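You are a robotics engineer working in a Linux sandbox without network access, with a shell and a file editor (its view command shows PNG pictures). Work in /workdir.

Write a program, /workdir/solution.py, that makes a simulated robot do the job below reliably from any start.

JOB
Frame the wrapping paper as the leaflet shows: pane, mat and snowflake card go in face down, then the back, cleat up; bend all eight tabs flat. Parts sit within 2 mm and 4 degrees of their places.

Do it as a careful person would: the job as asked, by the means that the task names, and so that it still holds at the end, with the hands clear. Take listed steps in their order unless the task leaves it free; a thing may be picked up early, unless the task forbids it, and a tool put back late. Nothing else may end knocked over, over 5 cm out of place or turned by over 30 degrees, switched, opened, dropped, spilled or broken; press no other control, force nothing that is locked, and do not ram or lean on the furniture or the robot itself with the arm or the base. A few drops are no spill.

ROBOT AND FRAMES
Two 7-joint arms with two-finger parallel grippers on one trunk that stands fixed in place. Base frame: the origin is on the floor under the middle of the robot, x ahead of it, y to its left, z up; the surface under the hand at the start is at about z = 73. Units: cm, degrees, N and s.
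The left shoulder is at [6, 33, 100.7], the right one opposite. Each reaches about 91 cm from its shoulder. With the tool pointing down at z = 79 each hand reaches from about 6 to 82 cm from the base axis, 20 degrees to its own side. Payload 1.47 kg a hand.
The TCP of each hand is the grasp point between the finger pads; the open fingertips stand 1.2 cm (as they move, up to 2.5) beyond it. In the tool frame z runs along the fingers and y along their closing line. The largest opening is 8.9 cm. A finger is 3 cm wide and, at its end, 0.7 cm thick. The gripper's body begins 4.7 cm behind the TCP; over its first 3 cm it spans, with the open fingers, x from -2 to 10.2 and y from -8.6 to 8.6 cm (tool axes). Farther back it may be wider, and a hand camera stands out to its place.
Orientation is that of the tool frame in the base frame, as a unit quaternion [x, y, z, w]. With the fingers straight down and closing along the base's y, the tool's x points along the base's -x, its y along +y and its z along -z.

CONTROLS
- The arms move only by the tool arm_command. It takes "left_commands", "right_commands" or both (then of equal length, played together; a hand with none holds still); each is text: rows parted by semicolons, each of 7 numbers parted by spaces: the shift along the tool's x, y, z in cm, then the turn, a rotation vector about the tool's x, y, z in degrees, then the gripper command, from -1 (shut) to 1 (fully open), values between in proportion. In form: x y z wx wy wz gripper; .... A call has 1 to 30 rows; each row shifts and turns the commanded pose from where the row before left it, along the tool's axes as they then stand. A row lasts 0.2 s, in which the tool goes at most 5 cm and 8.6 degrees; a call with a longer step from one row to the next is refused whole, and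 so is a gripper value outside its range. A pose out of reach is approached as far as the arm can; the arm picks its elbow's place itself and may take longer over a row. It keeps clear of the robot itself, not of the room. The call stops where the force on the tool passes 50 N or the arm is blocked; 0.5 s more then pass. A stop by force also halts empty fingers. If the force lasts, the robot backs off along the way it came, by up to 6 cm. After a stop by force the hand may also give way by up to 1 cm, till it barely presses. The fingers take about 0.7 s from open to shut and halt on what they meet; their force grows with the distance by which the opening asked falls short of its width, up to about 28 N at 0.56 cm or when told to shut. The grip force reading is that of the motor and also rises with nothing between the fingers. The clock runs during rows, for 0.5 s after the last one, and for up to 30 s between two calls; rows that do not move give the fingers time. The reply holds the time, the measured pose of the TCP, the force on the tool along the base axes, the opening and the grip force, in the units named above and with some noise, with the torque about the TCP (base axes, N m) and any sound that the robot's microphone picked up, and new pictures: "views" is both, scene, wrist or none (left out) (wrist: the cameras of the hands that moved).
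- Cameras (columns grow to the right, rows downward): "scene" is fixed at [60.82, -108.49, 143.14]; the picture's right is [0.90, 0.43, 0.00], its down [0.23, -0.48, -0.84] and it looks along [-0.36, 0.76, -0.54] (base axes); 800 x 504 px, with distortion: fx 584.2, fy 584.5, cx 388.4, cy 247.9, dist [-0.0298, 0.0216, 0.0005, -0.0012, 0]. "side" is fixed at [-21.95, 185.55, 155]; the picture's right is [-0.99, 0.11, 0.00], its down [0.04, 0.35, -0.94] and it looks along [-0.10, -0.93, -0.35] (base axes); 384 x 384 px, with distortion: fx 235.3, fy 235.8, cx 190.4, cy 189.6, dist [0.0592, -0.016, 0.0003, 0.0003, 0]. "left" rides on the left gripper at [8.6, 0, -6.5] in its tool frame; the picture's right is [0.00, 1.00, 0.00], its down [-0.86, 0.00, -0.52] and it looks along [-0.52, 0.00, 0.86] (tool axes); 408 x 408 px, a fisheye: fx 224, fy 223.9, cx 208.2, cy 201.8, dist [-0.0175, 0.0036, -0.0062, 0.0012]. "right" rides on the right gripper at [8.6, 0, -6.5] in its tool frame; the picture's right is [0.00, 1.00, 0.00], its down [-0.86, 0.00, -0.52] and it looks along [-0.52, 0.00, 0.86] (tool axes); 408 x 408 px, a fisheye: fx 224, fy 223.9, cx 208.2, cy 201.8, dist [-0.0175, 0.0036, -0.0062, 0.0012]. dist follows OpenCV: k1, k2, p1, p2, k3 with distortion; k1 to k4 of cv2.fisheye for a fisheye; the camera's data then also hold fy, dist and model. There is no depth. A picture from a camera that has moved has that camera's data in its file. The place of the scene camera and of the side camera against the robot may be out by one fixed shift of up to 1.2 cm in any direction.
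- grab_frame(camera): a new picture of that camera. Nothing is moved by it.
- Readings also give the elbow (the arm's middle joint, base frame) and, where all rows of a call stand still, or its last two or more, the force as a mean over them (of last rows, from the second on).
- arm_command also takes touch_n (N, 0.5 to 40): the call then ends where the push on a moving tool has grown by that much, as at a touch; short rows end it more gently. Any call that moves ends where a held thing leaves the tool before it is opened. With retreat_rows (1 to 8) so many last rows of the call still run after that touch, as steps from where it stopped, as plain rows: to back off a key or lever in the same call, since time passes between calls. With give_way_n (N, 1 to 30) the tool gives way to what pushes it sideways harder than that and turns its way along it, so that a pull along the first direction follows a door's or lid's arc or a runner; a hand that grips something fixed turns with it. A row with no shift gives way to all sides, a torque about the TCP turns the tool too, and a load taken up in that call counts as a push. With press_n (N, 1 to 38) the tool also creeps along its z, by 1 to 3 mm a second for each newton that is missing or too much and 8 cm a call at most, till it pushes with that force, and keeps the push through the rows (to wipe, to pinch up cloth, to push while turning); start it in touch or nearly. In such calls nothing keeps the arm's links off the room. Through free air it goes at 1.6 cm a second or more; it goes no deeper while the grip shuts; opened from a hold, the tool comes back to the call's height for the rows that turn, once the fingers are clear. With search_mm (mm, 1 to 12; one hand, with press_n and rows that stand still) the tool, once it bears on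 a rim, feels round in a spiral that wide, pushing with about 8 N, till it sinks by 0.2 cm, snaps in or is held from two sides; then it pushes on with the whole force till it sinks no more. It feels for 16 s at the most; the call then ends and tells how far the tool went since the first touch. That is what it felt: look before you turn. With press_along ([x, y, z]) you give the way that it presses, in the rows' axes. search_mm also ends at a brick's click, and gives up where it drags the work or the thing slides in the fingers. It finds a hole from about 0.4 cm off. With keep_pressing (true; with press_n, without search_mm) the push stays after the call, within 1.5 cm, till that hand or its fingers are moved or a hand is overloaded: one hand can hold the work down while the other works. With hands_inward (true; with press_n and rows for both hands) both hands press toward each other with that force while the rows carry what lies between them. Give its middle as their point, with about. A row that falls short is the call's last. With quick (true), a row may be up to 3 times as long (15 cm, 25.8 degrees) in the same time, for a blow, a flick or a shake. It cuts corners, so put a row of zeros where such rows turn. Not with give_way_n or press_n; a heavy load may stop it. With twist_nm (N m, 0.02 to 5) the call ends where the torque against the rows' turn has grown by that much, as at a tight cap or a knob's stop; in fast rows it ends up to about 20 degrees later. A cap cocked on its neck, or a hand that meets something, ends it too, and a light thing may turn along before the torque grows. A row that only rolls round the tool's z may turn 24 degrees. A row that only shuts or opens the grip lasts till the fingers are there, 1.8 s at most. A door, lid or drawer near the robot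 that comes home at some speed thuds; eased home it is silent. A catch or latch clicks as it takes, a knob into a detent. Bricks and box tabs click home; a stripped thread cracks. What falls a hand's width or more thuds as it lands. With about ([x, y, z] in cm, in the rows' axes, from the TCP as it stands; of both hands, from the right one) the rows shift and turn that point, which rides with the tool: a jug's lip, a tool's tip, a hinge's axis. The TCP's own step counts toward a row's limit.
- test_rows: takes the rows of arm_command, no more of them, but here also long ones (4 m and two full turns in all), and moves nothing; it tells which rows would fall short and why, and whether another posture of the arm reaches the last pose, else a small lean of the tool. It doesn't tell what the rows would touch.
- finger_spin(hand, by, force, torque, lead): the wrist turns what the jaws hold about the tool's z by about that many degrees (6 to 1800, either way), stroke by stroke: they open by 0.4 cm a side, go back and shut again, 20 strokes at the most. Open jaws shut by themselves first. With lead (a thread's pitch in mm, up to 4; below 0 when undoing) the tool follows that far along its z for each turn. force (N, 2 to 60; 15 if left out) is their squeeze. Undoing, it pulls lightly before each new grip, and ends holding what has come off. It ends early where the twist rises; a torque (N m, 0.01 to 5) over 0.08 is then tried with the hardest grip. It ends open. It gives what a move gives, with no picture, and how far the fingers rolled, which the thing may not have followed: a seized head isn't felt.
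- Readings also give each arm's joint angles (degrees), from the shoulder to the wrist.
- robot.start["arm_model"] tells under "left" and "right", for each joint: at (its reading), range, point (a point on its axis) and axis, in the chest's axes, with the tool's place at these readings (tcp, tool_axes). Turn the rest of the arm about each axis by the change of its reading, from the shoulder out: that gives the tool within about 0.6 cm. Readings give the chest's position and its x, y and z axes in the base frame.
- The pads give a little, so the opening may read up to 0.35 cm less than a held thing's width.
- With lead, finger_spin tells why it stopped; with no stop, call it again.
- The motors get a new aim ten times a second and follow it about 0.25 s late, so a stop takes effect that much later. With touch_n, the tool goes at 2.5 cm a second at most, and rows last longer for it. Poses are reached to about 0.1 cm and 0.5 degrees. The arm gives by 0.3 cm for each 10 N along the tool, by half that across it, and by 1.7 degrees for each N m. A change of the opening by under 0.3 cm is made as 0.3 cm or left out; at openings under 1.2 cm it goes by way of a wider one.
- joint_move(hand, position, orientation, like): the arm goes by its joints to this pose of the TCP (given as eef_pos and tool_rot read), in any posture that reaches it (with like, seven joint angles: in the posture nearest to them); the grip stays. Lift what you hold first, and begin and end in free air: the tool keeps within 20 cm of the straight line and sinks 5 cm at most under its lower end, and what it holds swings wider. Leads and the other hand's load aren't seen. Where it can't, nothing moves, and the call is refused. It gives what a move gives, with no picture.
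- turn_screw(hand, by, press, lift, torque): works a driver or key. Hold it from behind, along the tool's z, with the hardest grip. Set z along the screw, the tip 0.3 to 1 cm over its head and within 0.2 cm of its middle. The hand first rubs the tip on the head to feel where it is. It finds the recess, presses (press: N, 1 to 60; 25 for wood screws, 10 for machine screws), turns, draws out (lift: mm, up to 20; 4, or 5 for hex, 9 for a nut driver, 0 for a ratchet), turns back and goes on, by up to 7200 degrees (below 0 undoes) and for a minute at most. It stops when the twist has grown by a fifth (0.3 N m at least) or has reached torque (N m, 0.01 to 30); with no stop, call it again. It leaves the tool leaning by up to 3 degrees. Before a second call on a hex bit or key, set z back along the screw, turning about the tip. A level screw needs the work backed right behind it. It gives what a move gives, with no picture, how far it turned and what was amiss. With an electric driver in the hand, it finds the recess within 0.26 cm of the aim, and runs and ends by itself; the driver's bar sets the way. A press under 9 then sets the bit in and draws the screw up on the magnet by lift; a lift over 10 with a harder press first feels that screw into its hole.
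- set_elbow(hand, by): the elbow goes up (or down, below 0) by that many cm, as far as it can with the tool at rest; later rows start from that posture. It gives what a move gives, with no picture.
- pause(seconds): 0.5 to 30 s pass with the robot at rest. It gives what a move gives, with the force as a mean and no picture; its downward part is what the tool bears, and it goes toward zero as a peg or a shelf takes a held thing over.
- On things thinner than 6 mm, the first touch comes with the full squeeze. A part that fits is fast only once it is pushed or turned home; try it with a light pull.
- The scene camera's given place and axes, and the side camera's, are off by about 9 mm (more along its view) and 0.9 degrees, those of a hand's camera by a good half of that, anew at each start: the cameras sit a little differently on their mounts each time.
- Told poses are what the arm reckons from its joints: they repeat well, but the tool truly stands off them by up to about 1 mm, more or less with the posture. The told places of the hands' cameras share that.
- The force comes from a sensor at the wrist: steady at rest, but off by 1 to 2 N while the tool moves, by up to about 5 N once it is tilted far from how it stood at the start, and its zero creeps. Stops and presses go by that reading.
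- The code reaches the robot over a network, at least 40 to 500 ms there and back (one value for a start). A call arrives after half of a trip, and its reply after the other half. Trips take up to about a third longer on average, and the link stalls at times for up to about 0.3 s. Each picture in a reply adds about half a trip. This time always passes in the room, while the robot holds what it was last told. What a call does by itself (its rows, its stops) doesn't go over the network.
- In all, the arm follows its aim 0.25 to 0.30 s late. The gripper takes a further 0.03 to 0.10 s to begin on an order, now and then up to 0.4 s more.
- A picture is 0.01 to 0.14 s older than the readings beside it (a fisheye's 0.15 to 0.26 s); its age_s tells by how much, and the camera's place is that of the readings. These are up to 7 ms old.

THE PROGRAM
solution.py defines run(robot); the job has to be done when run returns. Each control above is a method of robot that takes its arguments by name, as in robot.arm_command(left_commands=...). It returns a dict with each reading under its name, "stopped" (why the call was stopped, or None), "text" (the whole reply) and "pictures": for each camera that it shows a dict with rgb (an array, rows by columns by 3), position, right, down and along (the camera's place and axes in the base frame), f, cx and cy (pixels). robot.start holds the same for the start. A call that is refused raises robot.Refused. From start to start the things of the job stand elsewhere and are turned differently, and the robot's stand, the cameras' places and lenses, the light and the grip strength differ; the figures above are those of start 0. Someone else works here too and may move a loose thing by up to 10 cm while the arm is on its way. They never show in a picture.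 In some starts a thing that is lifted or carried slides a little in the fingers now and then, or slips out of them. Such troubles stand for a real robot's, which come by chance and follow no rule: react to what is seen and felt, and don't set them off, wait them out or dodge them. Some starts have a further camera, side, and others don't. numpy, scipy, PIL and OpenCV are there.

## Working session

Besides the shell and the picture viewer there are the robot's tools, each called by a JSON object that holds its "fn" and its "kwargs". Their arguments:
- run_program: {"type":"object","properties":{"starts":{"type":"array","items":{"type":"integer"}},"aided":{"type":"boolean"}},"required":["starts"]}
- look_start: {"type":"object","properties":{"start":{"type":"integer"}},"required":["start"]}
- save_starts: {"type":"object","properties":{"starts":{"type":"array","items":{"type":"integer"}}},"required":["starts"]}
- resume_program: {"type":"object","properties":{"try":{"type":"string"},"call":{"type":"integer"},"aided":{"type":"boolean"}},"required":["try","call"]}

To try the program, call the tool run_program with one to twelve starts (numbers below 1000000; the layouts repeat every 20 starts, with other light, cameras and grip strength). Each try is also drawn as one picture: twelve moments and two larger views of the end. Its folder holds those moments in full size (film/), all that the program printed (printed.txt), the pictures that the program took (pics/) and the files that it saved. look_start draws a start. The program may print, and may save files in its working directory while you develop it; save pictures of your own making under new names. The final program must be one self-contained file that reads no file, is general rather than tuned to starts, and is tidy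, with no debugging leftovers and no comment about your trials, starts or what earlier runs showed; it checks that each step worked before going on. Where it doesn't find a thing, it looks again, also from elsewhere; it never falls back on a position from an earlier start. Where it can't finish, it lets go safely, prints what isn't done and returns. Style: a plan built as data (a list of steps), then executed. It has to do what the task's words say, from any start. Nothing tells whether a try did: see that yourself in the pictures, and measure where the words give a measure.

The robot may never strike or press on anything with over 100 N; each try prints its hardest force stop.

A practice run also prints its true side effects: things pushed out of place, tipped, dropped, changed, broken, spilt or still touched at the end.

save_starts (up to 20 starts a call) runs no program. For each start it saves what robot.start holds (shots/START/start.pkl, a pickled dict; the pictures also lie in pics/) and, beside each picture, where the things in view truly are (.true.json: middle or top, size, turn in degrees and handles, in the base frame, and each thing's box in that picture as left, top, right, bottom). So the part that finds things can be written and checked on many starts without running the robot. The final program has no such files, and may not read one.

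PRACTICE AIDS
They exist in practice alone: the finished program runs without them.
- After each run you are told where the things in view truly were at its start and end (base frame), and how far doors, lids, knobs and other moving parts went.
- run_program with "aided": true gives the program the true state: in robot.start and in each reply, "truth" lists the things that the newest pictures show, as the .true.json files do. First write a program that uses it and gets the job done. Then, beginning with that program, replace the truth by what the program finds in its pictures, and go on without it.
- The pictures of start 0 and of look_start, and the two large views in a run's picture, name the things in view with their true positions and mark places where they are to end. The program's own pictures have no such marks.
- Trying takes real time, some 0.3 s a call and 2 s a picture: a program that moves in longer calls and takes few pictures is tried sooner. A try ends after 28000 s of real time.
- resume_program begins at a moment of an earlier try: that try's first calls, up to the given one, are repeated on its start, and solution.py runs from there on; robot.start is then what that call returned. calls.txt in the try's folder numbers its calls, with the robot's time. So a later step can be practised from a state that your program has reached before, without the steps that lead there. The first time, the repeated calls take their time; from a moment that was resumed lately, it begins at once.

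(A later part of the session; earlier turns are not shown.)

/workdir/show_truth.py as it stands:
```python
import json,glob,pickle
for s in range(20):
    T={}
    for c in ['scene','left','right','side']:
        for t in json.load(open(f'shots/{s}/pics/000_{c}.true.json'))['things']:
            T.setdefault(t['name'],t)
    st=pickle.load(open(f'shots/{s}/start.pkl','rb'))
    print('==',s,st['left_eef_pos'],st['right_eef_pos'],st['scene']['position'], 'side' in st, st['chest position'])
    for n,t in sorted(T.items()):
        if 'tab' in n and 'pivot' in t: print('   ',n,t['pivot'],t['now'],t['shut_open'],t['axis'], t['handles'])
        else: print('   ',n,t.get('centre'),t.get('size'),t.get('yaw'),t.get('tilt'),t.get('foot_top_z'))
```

```bash
cd /workdir; sed -i "s/st\['scene'\]\['position'\], 'side' in st/st['pictures']['scene']['position'], 'side' in st['pictures']/" show_truth.py; python3 show_truth.py
```

```text
== 0 [44.19, 13.79, 99.99] [39.88, -23.32, 104.29] [  60.82 -108.49  143.14] True [-0.0, -0.02, 100.7]
    clear pane [45.3, 20.0, 81.5] [14.4, 14.4, 0.2] -90.0 97 [74.4, 88.7]
    cleated frame back [50.6, -33.7, 74.7] [14.4, 14.4, 1.7] 68.0 0 [73.9, 75.6]
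    green window mat [60.3, 20.0, 81.5] [14.4, 14.4, 0.3] -90.0 98 [74.4, 88.7]
    lower left white frame tab [48.8, 4.4, 76.1] 95.0 [0.0, 100.0] [-1.0, 0.0, 0.0] [[48.8, 4.5, 77.1]]
    peppermint box [38.0, 48.0, 74.4] [3.2, 9.0, 2.8] -180.0 0 [73.0, 75.8]
    picture leaflet [77.5, -3.0, 87.2] [42.0, 19.3, 26.5] -90.0 0 [73.9, 100.4]
    picture project board [60.4, -3.0, 75.1] [68.0, 54.0, 4.2] -90.0 0 [73.0, 77.2]
    shirt gift box [60.2, 46.5, 74.7] [25.0, 34.0, 3.5] -90.0 0 [73.0, 76.5]
    snowflake paper card [62.3, -26.0, 81.5] [14.4, 14.4, 0.3] -90.0 97 [74.4, 88.7]
    upper left white frame tab [56.0, 4.4, 76.1] 95.0 [0.0, 100.0] [-1.0, 0.0, 0.0] [[56.0, 4.5, 77.1]]
    upper right white frame tab [56.0, -10.3, 76.1] 95.0 [0.0, 100.0] [1.0, 0.0, 0.0] [[56.0, -10.4, 77.1]]
    white picture frame [52.4, -3.0, 75.0] [17.0, 17.0, 2.3] -90.0 0 [73.9, 76.2]
== 1 [47.05, 20.94, 98.97] [42.77, -17.71, 103.27] [ 44.94 149.88 115.91] True [-0.02, -0.0, 100.7]
    clear pane [50.3, 30.0, 81.5] [14.4, 14.4, 0.2] -90.0 97 [74.4, 88.7]
    cleated frame back [55.3, -24.1, 74.7] [14.4, 14.4, 1.7] -73.0 0 [73.9, 75.6]
    green window mat [65.3, 30.0, 81.5] [14.4, 14.4, 0.3] -90.0 98 [74.4, 88.7]
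    peppermint box [43.0, 58.0, 74.4] [3.2, 9.0, 2.8] -180.0 0 [73.0, 75.8]
    picture leaflet [82.5, 7.0, 87.2] [42.0, 19.3, 26.5] -90.0 0 [73.9, 100.4]
    picture project board [65.4, 7.0, 75.1] [68.0, 54.0, 4.2] -90.0 0 [73.0, 77.2]
    snowflake paper card [67.3, -16.0, 81.5] [14.4, 14.4, 0.3] -90.0 97 [74.4, 88.7]
    white picture frame [57.4, 7.0, 75.0] [17.0, 17.0, 2.3] -90.0 0 [73.9, 76.2]
== 2 [45.81, 6.67, 98.44] [37.0, -27.69, 108.93] [  49.63 -125.53  124.45] True [-0.01, 0.01, 100.73]
    clear pane [45.3, 15.0, 81.5] [14.4, 14.4, 0.2] -90.0 97 [74.4, 88.7]
    cleated frame back [42.2, -36.0, 74.7] [14.4, 14.4, 1.7] -170.0 0 [73.9, 75.6]
    green window mat [60.3, 15.0, 81.5] [14.4, 14.4, 0.3] -90.0 98 [74.4, 88.7]
    peppermint box [38.0, 43.0, 74.4] [3.2, 9.0, 2.8] -180.0 0 [73.0, 75.8]
    picture leaflet [77.5, -8.0, 87.2] [42.0, 19.3, 26.5] -90.0 0 [73.9, 100.4]
    picture project board [60.4, -8.0, 75.1] [68.0, 54.0, 4.2] -90.0 0 [73.0, 77.2]
    shirt gift box [60.2, 41.5, 74.7] [25.0, 34.0, 3.5] -90.0 0 [73.0, 76.5]
    snowflake paper card [62.3, -31.0, 81.5] [14.4, 14.4, 0.3] -90.0 97 [74.4, 88.7]
    upper right white frame tab [56.0, -15.3, 76.1] 95.0 [0.0, 100.0] [1.0, 0.0, 0.0] [[56.0, -15.4, 77.1]]
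    white picture frame [52.4, -8.0, 75.0] [17.0, 17.0, 2.3] -90.0 0 [73.9, 76.2]
== 3 [38.28, 8.17, 105.8] [55.1, -27.01, 99.52] [  60.35 -104.55  138.13] True [-0.0, -0.0, 100.71]
    clear pane [40.3, 15.0, 81.5] [14.4, 14.4, 0.2] -90.0 97 [74.4, 88.7]
    cleated frame back [44.6, -29.3, 74.7] [14.4, 14.4, 1.7] -152.0 0 [73.9, 75.6]
    green window mat [55.3, 15.0, 81.5] [14.4, 14.4, 0.3] -90.0 98 [74.4, 88.7]
    lower left white frame tab [43.8, -0.6, 76.1] 95.0 [0.0, 100.0] [-1.0, 0.0, 0.0] [[43.8, -0.5, 77.1]]
    lower right white frame tab [43.8, -15.4, 76.1] 95.0 [0.0, 100.0] [1.0, 0.0, 0.0] [[43.8, -15.4, 77.1]]
    near left white frame tab [40.0, -4.4, 76.1] 95.0 [0.0, 100.0] [0.0, -1.0, 0.0] [[39.9, -4.4, 77.1]]
    near right white frame tab [40.0, -11.6, 76.1] 95.0 [0.0, 100.0] [0.0, -1.0, 0.0] [[39.9, -11.6, 77.1]]
    picture leaflet [72.5, -8.0, 87.2] [42.0, 19.3, 26.5] -90.0 0 [73.9, 100.4]
    picture project board [55.4, -8.0, 75.1] [68.0, 54.0, 4.2] -90.0 0 [73.0, 77.2]
    snowflake paper card [57.3, -31.0, 81.5] [14.4, 14.4, 0.3] -90.0 97 [74.4, 88.7]
    upper left white frame tab [51.0, -0.6, 76.1] 95.0 [0.0, 100.0] [-1.0, 0.0, 0.0] [[51.0, -0.5, 77.1]]
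    upper right white frame tab [51.0, -15.4, 76.1] 95.0 [0.0, 100.0] [1.0, 0.0, 0.0] [[51.0, -15.4, 77.1]]
    white picture frame [47.4, -8.0, 75.0] [17.0, 17.0, 2.3] -90.0 0 [73.9, 76.2]
== 4 [36.55, 14.13, 108.94] [44.5, -12.77, 104.1] [  34.53 -110.3   152.36] True [-0.0, 0.0, 100.72]
    clear pane [40.3, 25.0, 81.5] [14.4, 14.4, 0.2] -90.0 97 [74.4, 88.7]
    cleated frame back [37.7, -23.6, 74.7] [14.4, 14.4, 1.7] -14.0 0 [73.9, 75.6]
    green window mat [55.3, 25.0, 81.5] [14.4, 14.4, 0.3] -90.0 98 [74.4, 88.7]
    picture leaflet [72.5, 2.0, 87.2] [42.0, 19.3, 26.5] -90.0 0 [73.9, 100.4]
    picture project board [55.4, 2.0, 75.1] [68.0, 54.0, 4.2] -90.0 0 [73.0, 77.2]
    snowflake paper card [57.3, -21.0, 81.5] [14.4, 14.4, 0.3] -90.0 97 [74.4, 88.7]
    white picture frame [47.4, 2.0, 75.0] [17.0, 17.0, 2.3] -90.0 0 [73.9, 76.2]
== 5 [37.92, 26.52, 109.0] [48.12, -9.85, 100.72] [ 47.81 142.32 144.41] True [0.01, 0.0, 100.7]
    clear pane [50.3, 30.0, 81.5] [14.4, 14.4, 0.2] -90.0 97 [74.4, 88.7]
    cleated frame back [47.7, -14.3, 74.7] [14.4, 14.4, 1.7] -21.0 0 [73.9, 75.6]
    green window mat [65.3, 30.0, 81.5] [14.4, 14.4, 0.3] -90.0 98 [74.4, 88.7]
    picture leaflet [82.5, 7.0, 87.2] [42.0, 19.3, 26.5] -90.0 0 [73.9, 100.4]
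    picture project board [65.4, 7.0, 75.1] [68.0, 54.0, 4.2] -90.0 0 [73.0, 77.2]
    snowflake paper card [67.3, -16.0, 81.5] [14.4, 14.4, 0.3] -90.0 97 [74.4, 88.7]
    white picture frame [57.4, 7.0, 75.0] [17.0, 17.0, 2.3] -90.0 0 [73.9, 76.2]
== 6 [47.18, 24.95, 100.87] [44.12, -14.09, 105.97] [ 44.47 136.11 117.79] True [0.01, 0.0, 100.7]
    clear pane [35.3, 25.0, 81.5] [14.4, 14.4, 0.2] -90.0 97 [74.4, 88.7]
    cleated frame back [34.4, -25.4, 74.7] [14.4, 14.4, 1.7] -161.0 0 [73.9, 75.6]
    folded green t-shirt [53.3, 51.6, 74.4] [18.9, 22.9, 2.1] -90.0 0 [73.4, 75.5]
    green window mat [50.3, 25.0, 81.5] [14.4, 14.4, 0.3] -90.0 98 [74.4, 88.7]
    lower right white frame tab [38.8, -5.4, 76.1] 95.0 [0.0, 100.0] [1.0, 0.0, 0.0] [[38.8, -5.4, 77.1]]
    peppermint box [28.0, 53.0, 74.4] [3.2, 9.0, 2.8] -180.0 0 [73.0, 75.8]
    picture leaflet [67.5, 2.0, 87.2] [42.0, 19.3, 26.5] -90.0 0 [73.9, 100.4]
    picture project board [50.4, 2.0, 75.1] [68.0, 54.0, 4.2] -90.0 0 [73.0, 77.2]
    shirt gift box [50.2, 51.5, 74.7] [25.0, 34.0, 3.5] -90.0 0 [73.0, 76.5]
    snowflake paper card [52.3, -21.0, 81.5] [14.4, 14.4, 0.3] -90.0 97 [74.4, 88.7]
    upper right white frame tab [46.0, -5.4, 76.1] 95.0 [0.0, 100.0] [1.0, 0.0, 0.0] [[46.0, -5.4, 77.1]]
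    white picture frame [42.4, 2.0, 75.0] [17.0, 17.0, 2.3] -90.0 0 [73.9, 76.2]
== 7 [46.22, 25.12, 99.61] [37.02, -12.83, 108.93] [ -1.73   0.2  147.37] True [-0.01, 0.0, 100.7]
    clear pane [35.3, 25.0, 81.5] [14.4, 14.4, 0.2] -90.0 97 [74.4, 88.7]
    cleated frame back [37.9, -23.3, 74.7] [14.4, 14.4, 1.7] 87.0 0 [73.9, 75.6]
    folded green t-shirt [53.3, 51.6, 74.4] [18.9, 22.9, 2.1] -90.0 0 [73.4, 75.5]
    green window mat [50.3, 25.0, 81.5] [14.4, 14.4, 0.3] -90.0 98 [74.4, 88.7]
    lower right white frame tab [38.8, -5.4, 76.1] 95.0 [0.0, 100.0] [1.0, 0.0, 0.0] [[38.8, -5.4, 77.1]]
    peppermint box [28.0, 53.0, 74.4] [3.2, 9.0, 2.8] -180.0 0 [73.0, 75.8]
    picture leaflet [67.5, 2.0, 87.2] [42.0, 19.3, 26.5] -90.0 0 [73.9, 100.4]
    picture project board [50.4, 2.0, 75.1] [68.0, 54.0, 4.2] -90.0 0 [73.0, 77.2]
    shirt gift box [50.2, 51.5, 74.7] [25.0, 34.0, 3.5] -90.0 0 [73.0, 76.5]
    snowflake paper card [52.3, -21.0, 81.5] [14.4, 14.4, 0.3] -90.0 97 [74.4, 88.7]
    upper right white frame tab [46.0, -5.4, 76.1] 95.0 [0.0, 100.0] [1.0, 0.0, 0.0] [[46.0, -5.4, 77.1]]
    white picture frame [42.4, 2.0, 75.0] [17.0, 17.0, 2.3] -90.0 0 [73.9, 76.2]
== 8 [32.04, 63.44, 104.67] [46.16, -16.83, 100.76] [  62.05 -103.25  115.82] True [-0.01, 0.0, 100.72]
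    clear pane [50.3, 30.0, 81.5] [14.4, 14.4, 0.2] -90.0 97 [74.4, 88.7]
    cleated frame back [47.1, -18.3, 74.7] [14.4, 14.4, 1.7] 91.0 0 [73.9, 75.6]
    green window mat [65.3, 30.0, 81.5] [14.4, 14.4, 0.3] -90.0 98 [74.4, 88.7]
    lower left white frame tab [53.8, 14.4, 76.1] 95.0 [0.0, 100.0] [-1.0, 0.0, 0.0] [[53.8, 14.5, 77.1]]
    lower right white frame tab [53.8, -0.3, 76.1] 95.0 [0.0, 100.0] [1.0, 0.0, 0.0] [[53.8, -0.4, 77.1]]
    peppermint box [43.0, 58.0, 74.4] [3.2, 9.0, 2.8] -180.0 0 [73.0, 75.8]
    picture project board [65.4, 7.0, 75.1] [68.0, 54.0, 4.2] -90.0 0 [73.0, 77.2]
    snowflake paper card [67.3, -16.0, 81.5] [14.4, 14.4, 0.3] -90.0 97 [74.4, 88.7]
    upper left white frame tab [61.0, 14.4, 76.1] 95.0 [0.0, 100.0] [-1.0, 0.0, 0.0] [[61.0, 14.5, 77.1]]
    upper right white frame tab [61.0, -0.3, 76.1] 95.0 [0.0, 100.0] [1.0, 0.0, 0.0] [[61.0, -0.4, 77.1]]
    white picture frame [57.4, 7.0, 75.0] [17.0, 17.0, 2.3] -90.0 0 [73.9, 76.2]
== 9 [37.6, 27.01, 109.14] [44.34, -13.19, 102.43] [ 14.41 206.34 119.14] True [-0.01, -0.0, 100.69]
    clear pane [50.3, 35.0, 81.5] [14.4, 14.4, 0.2] -90.0 97 [74.4, 88.7]
    cleated frame back [54.9, -12.6, 74.7] [14.4, 14.4, 1.7] -83.0 0 [73.9, 75.6]
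    green window mat [65.3, 35.0, 81.5] [14.4, 14.4, 0.3] -90.0 98 [74.4, 88.7]
    picture project board [65.4, 12.0, 75.1] [68.0, 54.0, 4.2] -90.0 0 [73.0, 77.2]
    snowflake paper card [67.3, -11.0, 81.5] [14.4, 14.4, 0.3] -90.0 97 [74.4, 88.7]
    white picture frame [57.4, 12.0, 75.0] [17.0, 17.0, 2.3] -90.0 0 [73.9, 76.2]
== 10 [42.19, 18.97, 103.97] [42.65, -17.9, 101.1] [ 84.62  94.32 124.86] True [0.0, -0.02, 100.69]
    clear pane [40.3, 20.0, 81.5] [14.4, 14.4, 0.2] -90.0 97 [74.4, 88.7]
    cleated frame back [44.2, -22.8, 74.7] [14.4, 14.4, 1.7] 75.0 0 [73.9, 75.6]
    folded green t-shirt [58.3, 46.6, 74.4] [18.9, 22.9, 2.1] -90.0 0 [73.4, 75.5]
    green window mat [55.3, 20.0, 81.5] [14.4, 14.4, 0.3] -90.0 98 [74.4, 88.7]
    peppermint box [33.0, 48.0, 74.4] [3.2, 9.0, 2.8] -180.0 0 [73.0, 75.8]
    picture leaflet [72.5, -3.0, 87.2] [42.0, 19.3, 26.5] -90.0 0 [73.9, 100.4]
    picture project board [55.4, -3.0, 75.1] [68.0, 54.0, 4.2] -90.0 0 [73.0, 77.2]
    shirt gift box [55.2, 46.5, 74.7] [25.0, 34.0, 3.5] -90.0 0 [73.0, 76.5]
    snowflake paper card [57.3, -26.0, 81.5] [14.4, 14.4, 0.3] -90.0 97 [74.4, 88.7]
    white picture frame [47.4, -3.0, 75.0] [17.0, 17.0, 2.3] -90.0 0 [73.9, 76.2]
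== 11 [32.91, 62.74, 98.5] [43.94, -14.44, 99.61] [ 58.8  -92.14 169.76] True [0.01, -0.0, 100.68]
    clear pane [55.3, 30.0, 81.5] [14.4, 14.4, 0.2] -90.0 97 [74.4, 88.7]
    cleated frame back [59.7, -23.8, 74.7] [14.4, 14.4, 1.7] 163.0 0 [73.9, 75.6]
    green window mat [70.3, 30.0, 81.5] [14.4, 14.4, 0.3] -90.0 98 [74.4, 88.7]
    peppermint box [48.0, 58.0, 74.4] [3.2, 9.0, 2.8] -180.0 0 [73.0, 75.8]
    picture project board [70.4, 7.0, 75.1] [68.0, 54.0, 4.2] -90.0 0 [73.0, 77.2]
    shirt gift box [70.2, 56.5, 74.7] [25.0, 34.0, 3.5] -90.0 0 [73.0, 76.5]
    snowflake paper card [72.3, -16.0, 81.5] [14.4, 14.4, 0.3] -90.0 97 [74.4, 88.7]
    white picture frame [62.4, 7.0, 75.0] [17.0, 17.0, 2.3] -90.0 0 [73.9, 76.2]
== 12 [41.23, 21.01, 108.04] [44.14, -14.01, 99.14] [ 97.59  88.71 129.27] True [0.01, -0.01, 100.69]
    clear pane [45.3, 30.0, 81.5] [14.4, 14.4, 0.2] -90.0 97 [74.4, 88.7]
    cleated frame back [50.3, -17.7, 74.7] [14.4, 14.4, 1.7] 67.0 0 [73.9, 75.6]
    green window mat [60.3, 30.0, 81.5] [14.4, 14.4, 0.3] -90.0 98 [74.4, 88.7]
    picture leaflet [77.5, 7.0, 87.2] [42.0, 19.3, 26.5] -90.0 0 [73.9, 100.4]
    picture project board [60.4, 7.0, 75.1] [68.0, 54.0, 4.2] -90.0 0 [73.0, 77.2]
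    snowflake paper card [62.3, -16.0, 81.5] [14.4, 14.4, 0.3] -90.0 97 [74.4, 88.7]
    white picture frame [52.4, 7.0, 75.0] [17.0, 17.0, 2.3] -90.0 0 [73.9, 76.2]
== 13 [46.71, 25.89, 101.21] [44.32, -13.36, 103.53] [ -1.11  -0.56 148.08] True [-0.01, 0.0, 100.71]
    clear pane [45.3, 25.0, 81.5] [14.4, 14.4, 0.2] -90.0 97 [74.4, 88.7]
    cleated frame back [44.7, -25.3, 74.7] [14.4, 14.4, 1.7] 78.0 0 [73.9, 75.6]
    folded green t-shirt [63.3, 51.6, 74.4] [18.9, 22.9, 2.1] -90.0 0 [73.4, 75.5]
    green window mat [60.3, 25.0, 81.5] [14.4, 14.4, 0.3] -90.0 98 [74.4, 88.7]
    lower right white frame tab [48.8, -5.4, 76.1] 95.0 [0.0, 100.0] [1.0, 0.0, 0.0] [[48.8, -5.5, 77.1]]
    peppermint box [38.0, 53.0, 74.4] [3.2, 9.0, 2.8] -180.0 0 [73.0, 75.8]
    picture leaflet [77.5, 2.0, 87.2] [42.0, 19.3, 26.5] -90.0 0 [73.9, 100.4]
    picture project board [60.4, 2.0, 75.1] [68.0, 54.0, 4.2] -90.0 0 [73.0, 77.2]
    shirt gift box [60.2, 51.5, 74.7] [25.0, 34.0, 3.5] -90.0 0 [73.0, 76.5]
    snowflake paper card [62.3, -21.0, 81.5] [14.4, 14.4, 0.3] -90.0 97 [74.4, 88.7]
    white picture frame [52.4, 2.0, 75.0] [17.0, 17.0, 2.3] -90.0 0 [73.9, 76.2]
== 14 [43.78, 26.3, 101.46] [43.81, -15.11, 102.33] [ -1.53   0.21 147.57] True [0.02, 0.01, 100.7]
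    clear pane [40.3, 30.0, 81.5] [14.4, 14.4, 0.2] -90.0 97 [74.4, 88.7]
    cleated frame back [41.9, -20.1, 74.7] [14.4, 14.4, 1.7] 38.0 0 [73.9, 75.6]
    folded green t-shirt [58.3, 56.6, 74.4] [18.9, 22.9, 2.1] -90.0 0 [73.4, 75.5]
    green window mat [55.3, 30.0, 81.5] [14.4, 14.4, 0.3] -90.0 98 [74.4, 88.7]
    lower left white frame tab [43.8, 14.4, 76.1] 95.0 [0.0, 100.0] [-1.0, 0.0, 0.0] [[43.8, 14.5, 77.1]]
    lower right white frame tab [43.8, -0.4, 76.1] 95.0 [0.0, 100.0] [1.0, 0.0, 0.0] [[43.8, -0.4, 77.1]]
    peppermint box [33.0, 58.0, 74.4] [3.2, 9.0, 2.8] -180.0 0 [73.0, 75.8]
    picture leaflet [72.5, 7.0, 87.2] [42.0, 19.3, 26.5] -90.0 0 [73.9, 100.4]
    picture project board [55.4, 7.0, 75.1] [68.0, 54.0, 4.2] -90.0 0 [73.0, 77.2]
    shirt gift box [55.2, 56.5, 74.7] [25.0, 34.0, 3.5] -90.0 0 [73.0, 76.5]
    snowflake paper card [57.3, -16.0, 81.5] [14.4, 14.4, 0.3] -90.0 97 [74.4, 88.7]
    white picture frame [47.4, 7.0, 75.0] [17.0, 17.0, 2.3] -90.0 0 [73.9, 76.2]
== 15 [43.47, 15.92, 102.49] [44.69, -27.21, 101.37] [105.19 -39.34 152.63] True [-0.01, -0.0, 100.72]
    clear pane [50.3, 15.0, 81.5] [14.4, 14.4, 0.2] -90.0 97 [74.4, 88.7]
    cleated frame back [53.6, -27.7, 74.7] [14.4, 14.4, 1.7] -96.0 0 [73.9, 75.6]
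    green window mat [65.3, 15.0, 81.5] [14.4, 14.4, 0.3] -90.0 98 [74.4, 88.7]
    peppermint box [43.0, 43.0, 74.4] [3.2, 9.0, 2.8] -180.0 0 [73.0, 75.8]
    picture project board [65.4, -8.0, 75.1] [68.0, 54.0, 4.2] -90.0 0 [73.0, 77.2]
    shirt gift box [65.2, 41.5, 74.7] [25.0, 34.0, 3.5] -90.0 0 [73.0, 76.5]
    snowflake paper card [67.3, -31.0, 81.5] [14.4, 14.4, 0.3] -90.0 97 [74.4, 88.7]
    white picture frame [57.4, -8.0, 75.0] [17.0, 17.0, 2.3] -90.0 0 [73.9, 76.2]
== 16 [54.28, 34.12, 100.41] [44.79, -11.66, 101.58] [  56.04 -100.05  139.45] True [-0.0, -0.0, 100.71]
    clear pane [40.3, 30.0, 81.5] [14.4, 14.4, 0.2] -90.0 97 [74.4, 88.7]
    cleated frame back [46.3, -24.7, 74.7] [14.4, 14.4, 1.7] -78.0 0 [73.9, 75.6]
    folded green t-shirt [58.3, 56.6, 74.4] [18.9, 22.9, 2.1] -90.0 0 [73.4, 75.5]
    folding guide [86.7, 54.0, 82.5] [28.0, 11.0, 19.0] -90.0 0 [73.0, 92.0]
    green window mat [55.3, 30.0, 81.5] [14.4, 14.4, 0.3] -90.0 98 [74.4, 88.7]
    lower left white frame tab [43.8, 14.4, 76.1] 95.0 [0.0, 100.0] [-1.0, 0.0, 0.0] [[43.8, 14.5, 77.1]]
    lower right white frame tab [43.8, -0.4, 76.1] 95.0 [0.0, 100.0] [1.0, 0.0, 0.0] [[43.8, -0.5, 77.1]]
    peppermint box [33.0, 58.0, 74.4] [3.2, 9.0, 2.8] -180.0 0 [73.0, 75.8]
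    picture leaflet [72.5, 7.0, 87.2] [42.0, 19.3, 26.5] -90.0 0 [73.9, 100.4]
    picture project board [55.4, 7.0, 75.1] [68.0, 54.0, 4.2] -90.0 0 [73.0, 77.2]
    shirt gift box [55.2, 56.5, 74.7] [25.0, 34.0, 3.5] -90.0 0 [73.0, 76.5]
    snowflake paper card [57.3, -16.0, 81.5] [14.4, 14.4, 0.3] -90.0 97 [74.4, 88.7]
    upper left white frame tab [51.0, 14.4, 76.1] 95.0 [0.0, 100.0] [-1.0, 0.0, 0.0] [[51.0, 14.5, 77.1]]
    upper right white frame tab [51.0, -0.4, 76.1] 95.0 [0.0, 100.0] [1.0, 0.0, 0.0] [[51.0, -0.5, 77.1]]
    white picture frame [47.4, 7.0, 75.0] [17.0, 17.0, 2.3] -90.0 0 [73.9, 76.2]
== 17 [45.13, 66.63, 99.84] [57.54, -31.3, 102.28] [  60.89 -103.08  122.75] True [0.01, -0.0, 100.69]
    clear pane [50.3, 20.0, 81.5] [14.4, 14.4, 0.2] -90.0 97 [74.4, 88.7]
    cleated frame back [45.5, -22.5, 74.7] [14.4, 14.4, 1.7] -175.0 0 [73.9, 75.6]
    folded green t-shirt [68.3, 46.6, 74.4] [18.9, 22.9, 2.1] -90.0 0 [73.4, 75.5]
    green window mat [65.3, 20.0, 81.5] [14.4, 14.4, 0.3] -90.0 98 [74.4, 88.7]
    lower left white frame tab [53.8, 4.4, 76.1] 95.0 [0.0, 100.0] [-1.0, 0.0, 0.0] [[53.8, 4.5, 77.1]]
    lower right white frame tab [53.8, -10.4, 76.1] 95.0 [0.0, 100.0] [1.0, 0.0, 0.0] [[53.8, -10.5, 77.1]]
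    peppermint box [43.0, 48.0, 74.4] [3.2, 9.0, 2.8] -180.0 0 [73.0, 75.8]
    picture leaflet [82.5, -3.0, 87.2] [42.0, 19.3, 26.5] -90.0 0 [73.9, 100.4]
    picture project board [65.4, -3.0, 75.1] [68.0, 54.0, 4.2] -90.0 0 [73.0, 77.2]
    shirt gift box [65.2, 46.5, 74.7] [25.0, 34.0, 3.5] -90.0 0 [73.0, 76.5]
    snowflake paper card [67.3, -26.0, 81.5] [14.4, 14.4, 0.3] -90.0 97 [74.4, 88.7]
    upper left white frame tab [61.0, 4.4, 76.1] 95.0 [0.0, 100.0] [-1.0, 0.0, 0.0] [[61.0, 4.5, 77.1]]
    upper right white frame tab [61.0, -10.4, 76.1] 95.0 [0.0, 100.0] [1.0, 0.0, 0.0] [[61.0, -10.5, 77.1]]
    white picture frame [57.4, -3.0, 75.0] [17.0, 17.0, 2.3] -90.0 0 [73.9, 76.2]
== 18 [45.41, 8.87, 103.27] [39.01, -24.84, 105.5] [ 99.87 137.71 124.55] True [-0.01, -0.01, 100.7]
    clear pane [50.3, 15.0, 81.5] [14.4, 14.4, 0.2] -90.0 97 [74.4, 88.7]
    cleated frame back [56.3, -33.1, 74.7] [14.4, 14.4, 1.7] -172.0 0 [73.9, 75.6]
    green window mat [65.3, 15.0, 81.5] [14.4, 14.4, 0.3] -90.0 98 [74.4, 88.7]
    peppermint box [43.0, 43.0, 74.4] [3.2, 9.0, 2.8] -180.0 0 [73.0, 75.8]
    picture project board [65.4, -8.0, 75.1] [68.0, 54.0, 4.2] -90.0 0 [73.0, 77.2]
    snowflake paper card [67.3, -31.0, 81.5] [14.4, 14.4, 0.3] -90.0 97 [74.4, 88.7]
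    white picture frame [57.4, -8.0, 75.0] [17.0, 17.0, 2.3] -90.0 0 [73.9, 76.2]
== 19 [56.45, 22.1, 99.27] [41.92, -19.67, 104.41] [ -1.53   0.33 147.58] True [0.01, -0.01, 100.71]
    clear pane [45.3, 20.0, 81.5] [14.4, 14.4, 0.2] -90.0 97 [74.4, 88.7]
    cleated frame back [44.6, -30.5, 74.7] [14.4, 14.4, 1.7] 150.0 0 [73.9, 75.6]
    folded green t-shirt [63.3, 46.6, 74.4] [18.9, 22.9, 2.1] -90.0 0 [73.4, 75.5]
    green window mat [60.3, 20.0, 81.5] [14.4, 14.4, 0.3] -90.0 98 [74.4, 88.7]
    lower right white frame tab [48.8, -10.4, 76.1] 95.0 [0.0, 100.0] [1.0, 0.0, 0.0] [[48.8, -10.4, 77.1]]
    peppermint box [38.0, 48.0, 74.4] [3.2, 9.0, 2.8] -180.0 0 [73.0, 75.8]
    picture leaflet [77.5, -3.0, 87.2] [42.0, 19.3, 26.5] -90.0 0 [73.9, 100.4]
    picture project board [60.4, -3.0, 75.1] [68.0, 54.0, 4.2] -90.0 0 [73.0, 77.2]
    shirt gift box [60.2, 46.5, 74.7] [25.0, 34.0, 3.5] -90.0 0 [73.0, 76.5]
    snowflake paper card [62.3, -26.0, 81.5] [14.4, 14.4, 0.3] -90.0 97 [74.4, 88.7]
    upper right white frame tab [56.0, -10.3, 76.1] 95.0 [0.0, 100.0] [1.0, 0.0, 0.0] [[56.0, -10.4, 77.1]]
    white picture frame [52.4, -3.0, 75.0] [17.0, 17.0, 2.3] -90.0 0 [73.9, 76.2]
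```

View /workdir/v/scene.png

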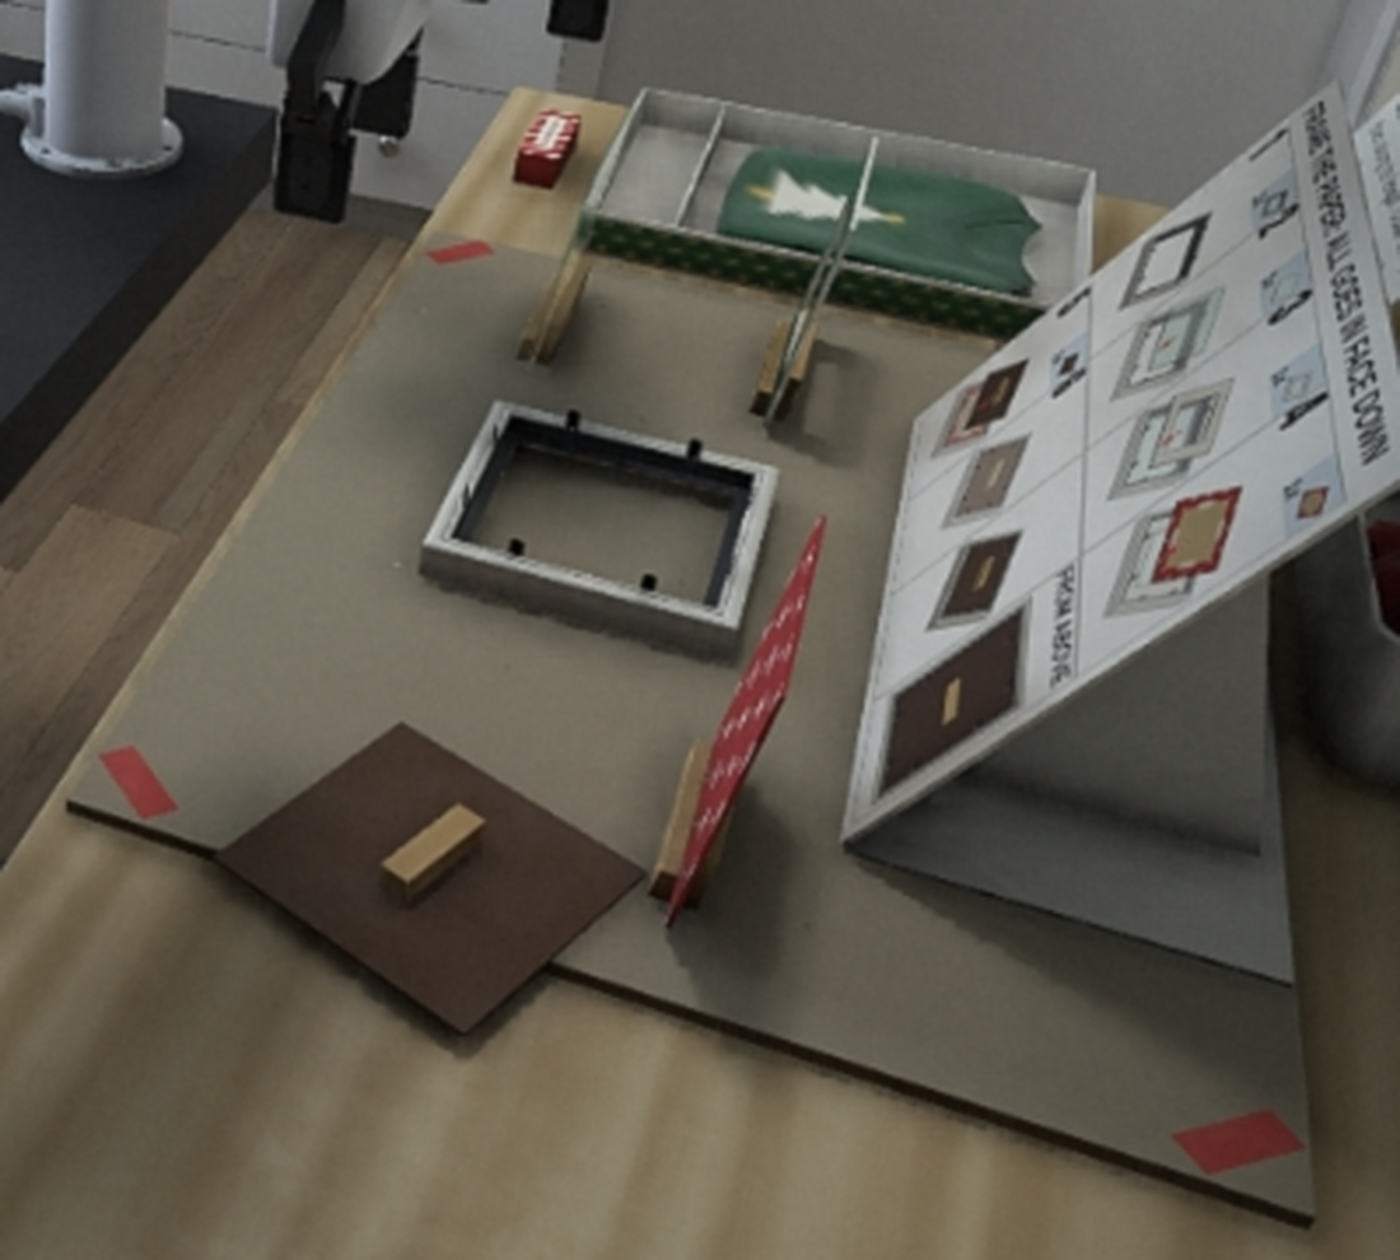

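View /workdir/v/left.png

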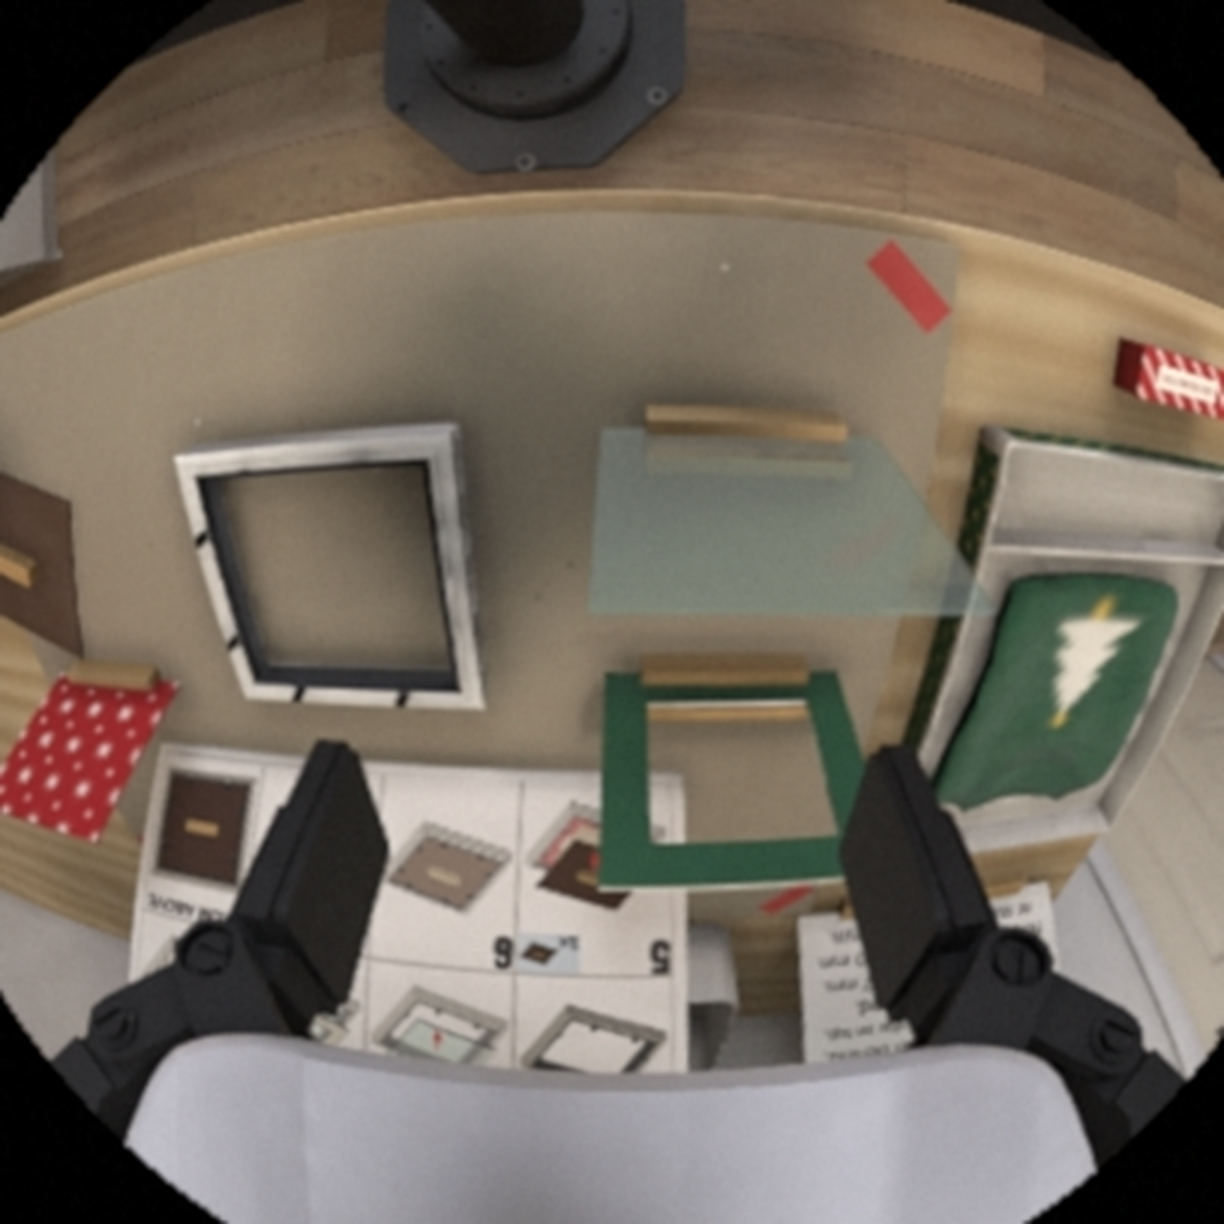

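View /workdir/v/right.png

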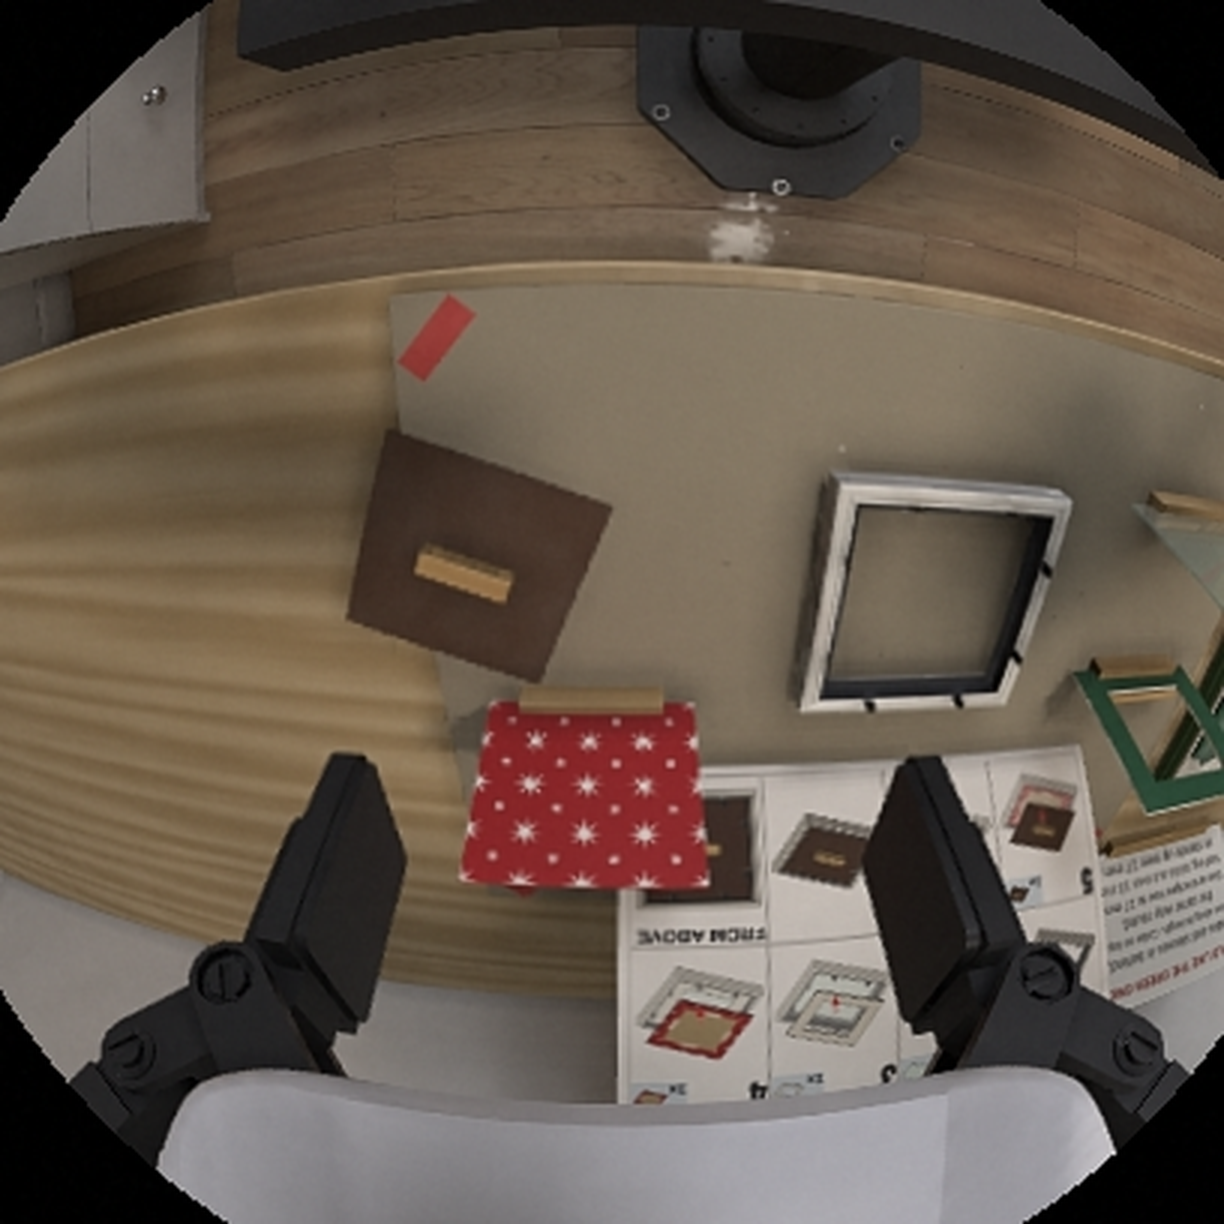

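```bash
cd /workdir; python3 -c "
from PIL import Image
W=Image.new('RGB',(400*5,252*4))
for s in range(20):
    im=Image.open(f'shots/{s}/pics/000_scene.png'); print(s,im.size, Image.open(f'shots/{s}/pics/000_left.png').size)
    W.paste(im.resize((400,252),Image.LANCZOS),((s%5)*400,(s//5)*252))
W.save('v/all_scene.png')
W=Image.new('RGB',(408*5,408*4))
for s in range(20):
    im=Image.open(f'shots/{s}/pics/000_right.png')
    W.paste(im.resize((408,408),Image.LANCZOS),((s%5)*408,(s//5)*408))
W.save('v/all_right.png')
W=Image.new('RGB',(408*5,408*4))
for s in range(20):
    im=Image.open(f'shots/{s}/pics/000_left.png')
    W.paste(im.resize((408,408),Image.LANCZOS),((s%5)*408,(s//5)*408))
W.save('v/all_left.png')
"
```

```text
0 (800, 504) (408, 408)
1 (800, 504) (408, 408)
2 (800, 504) (408, 408)
3 (800, 504) (408, 408)
4 (800, 504) (408, 408)
5 (800, 504) (408, 408)
6 (800, 504) (408, 408)
7 (800, 504) (408, 408)
8 (800, 504) (408, 408)
9 (800, 504) (408, 408)
10 (800, 504) (408, 408)
11 (800, 504) (408, 408)
12 (800, 504) (408, 408)
13 (800, 504) (408, 408)
14 (800, 504) (408, 408)
15 (800, 504) (408, 408)
16 (800, 504) (408, 408)
17 (800, 504) (408, 408)
18 (800, 504) (408, 408)
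19 (800, 504) (408, 408)
```

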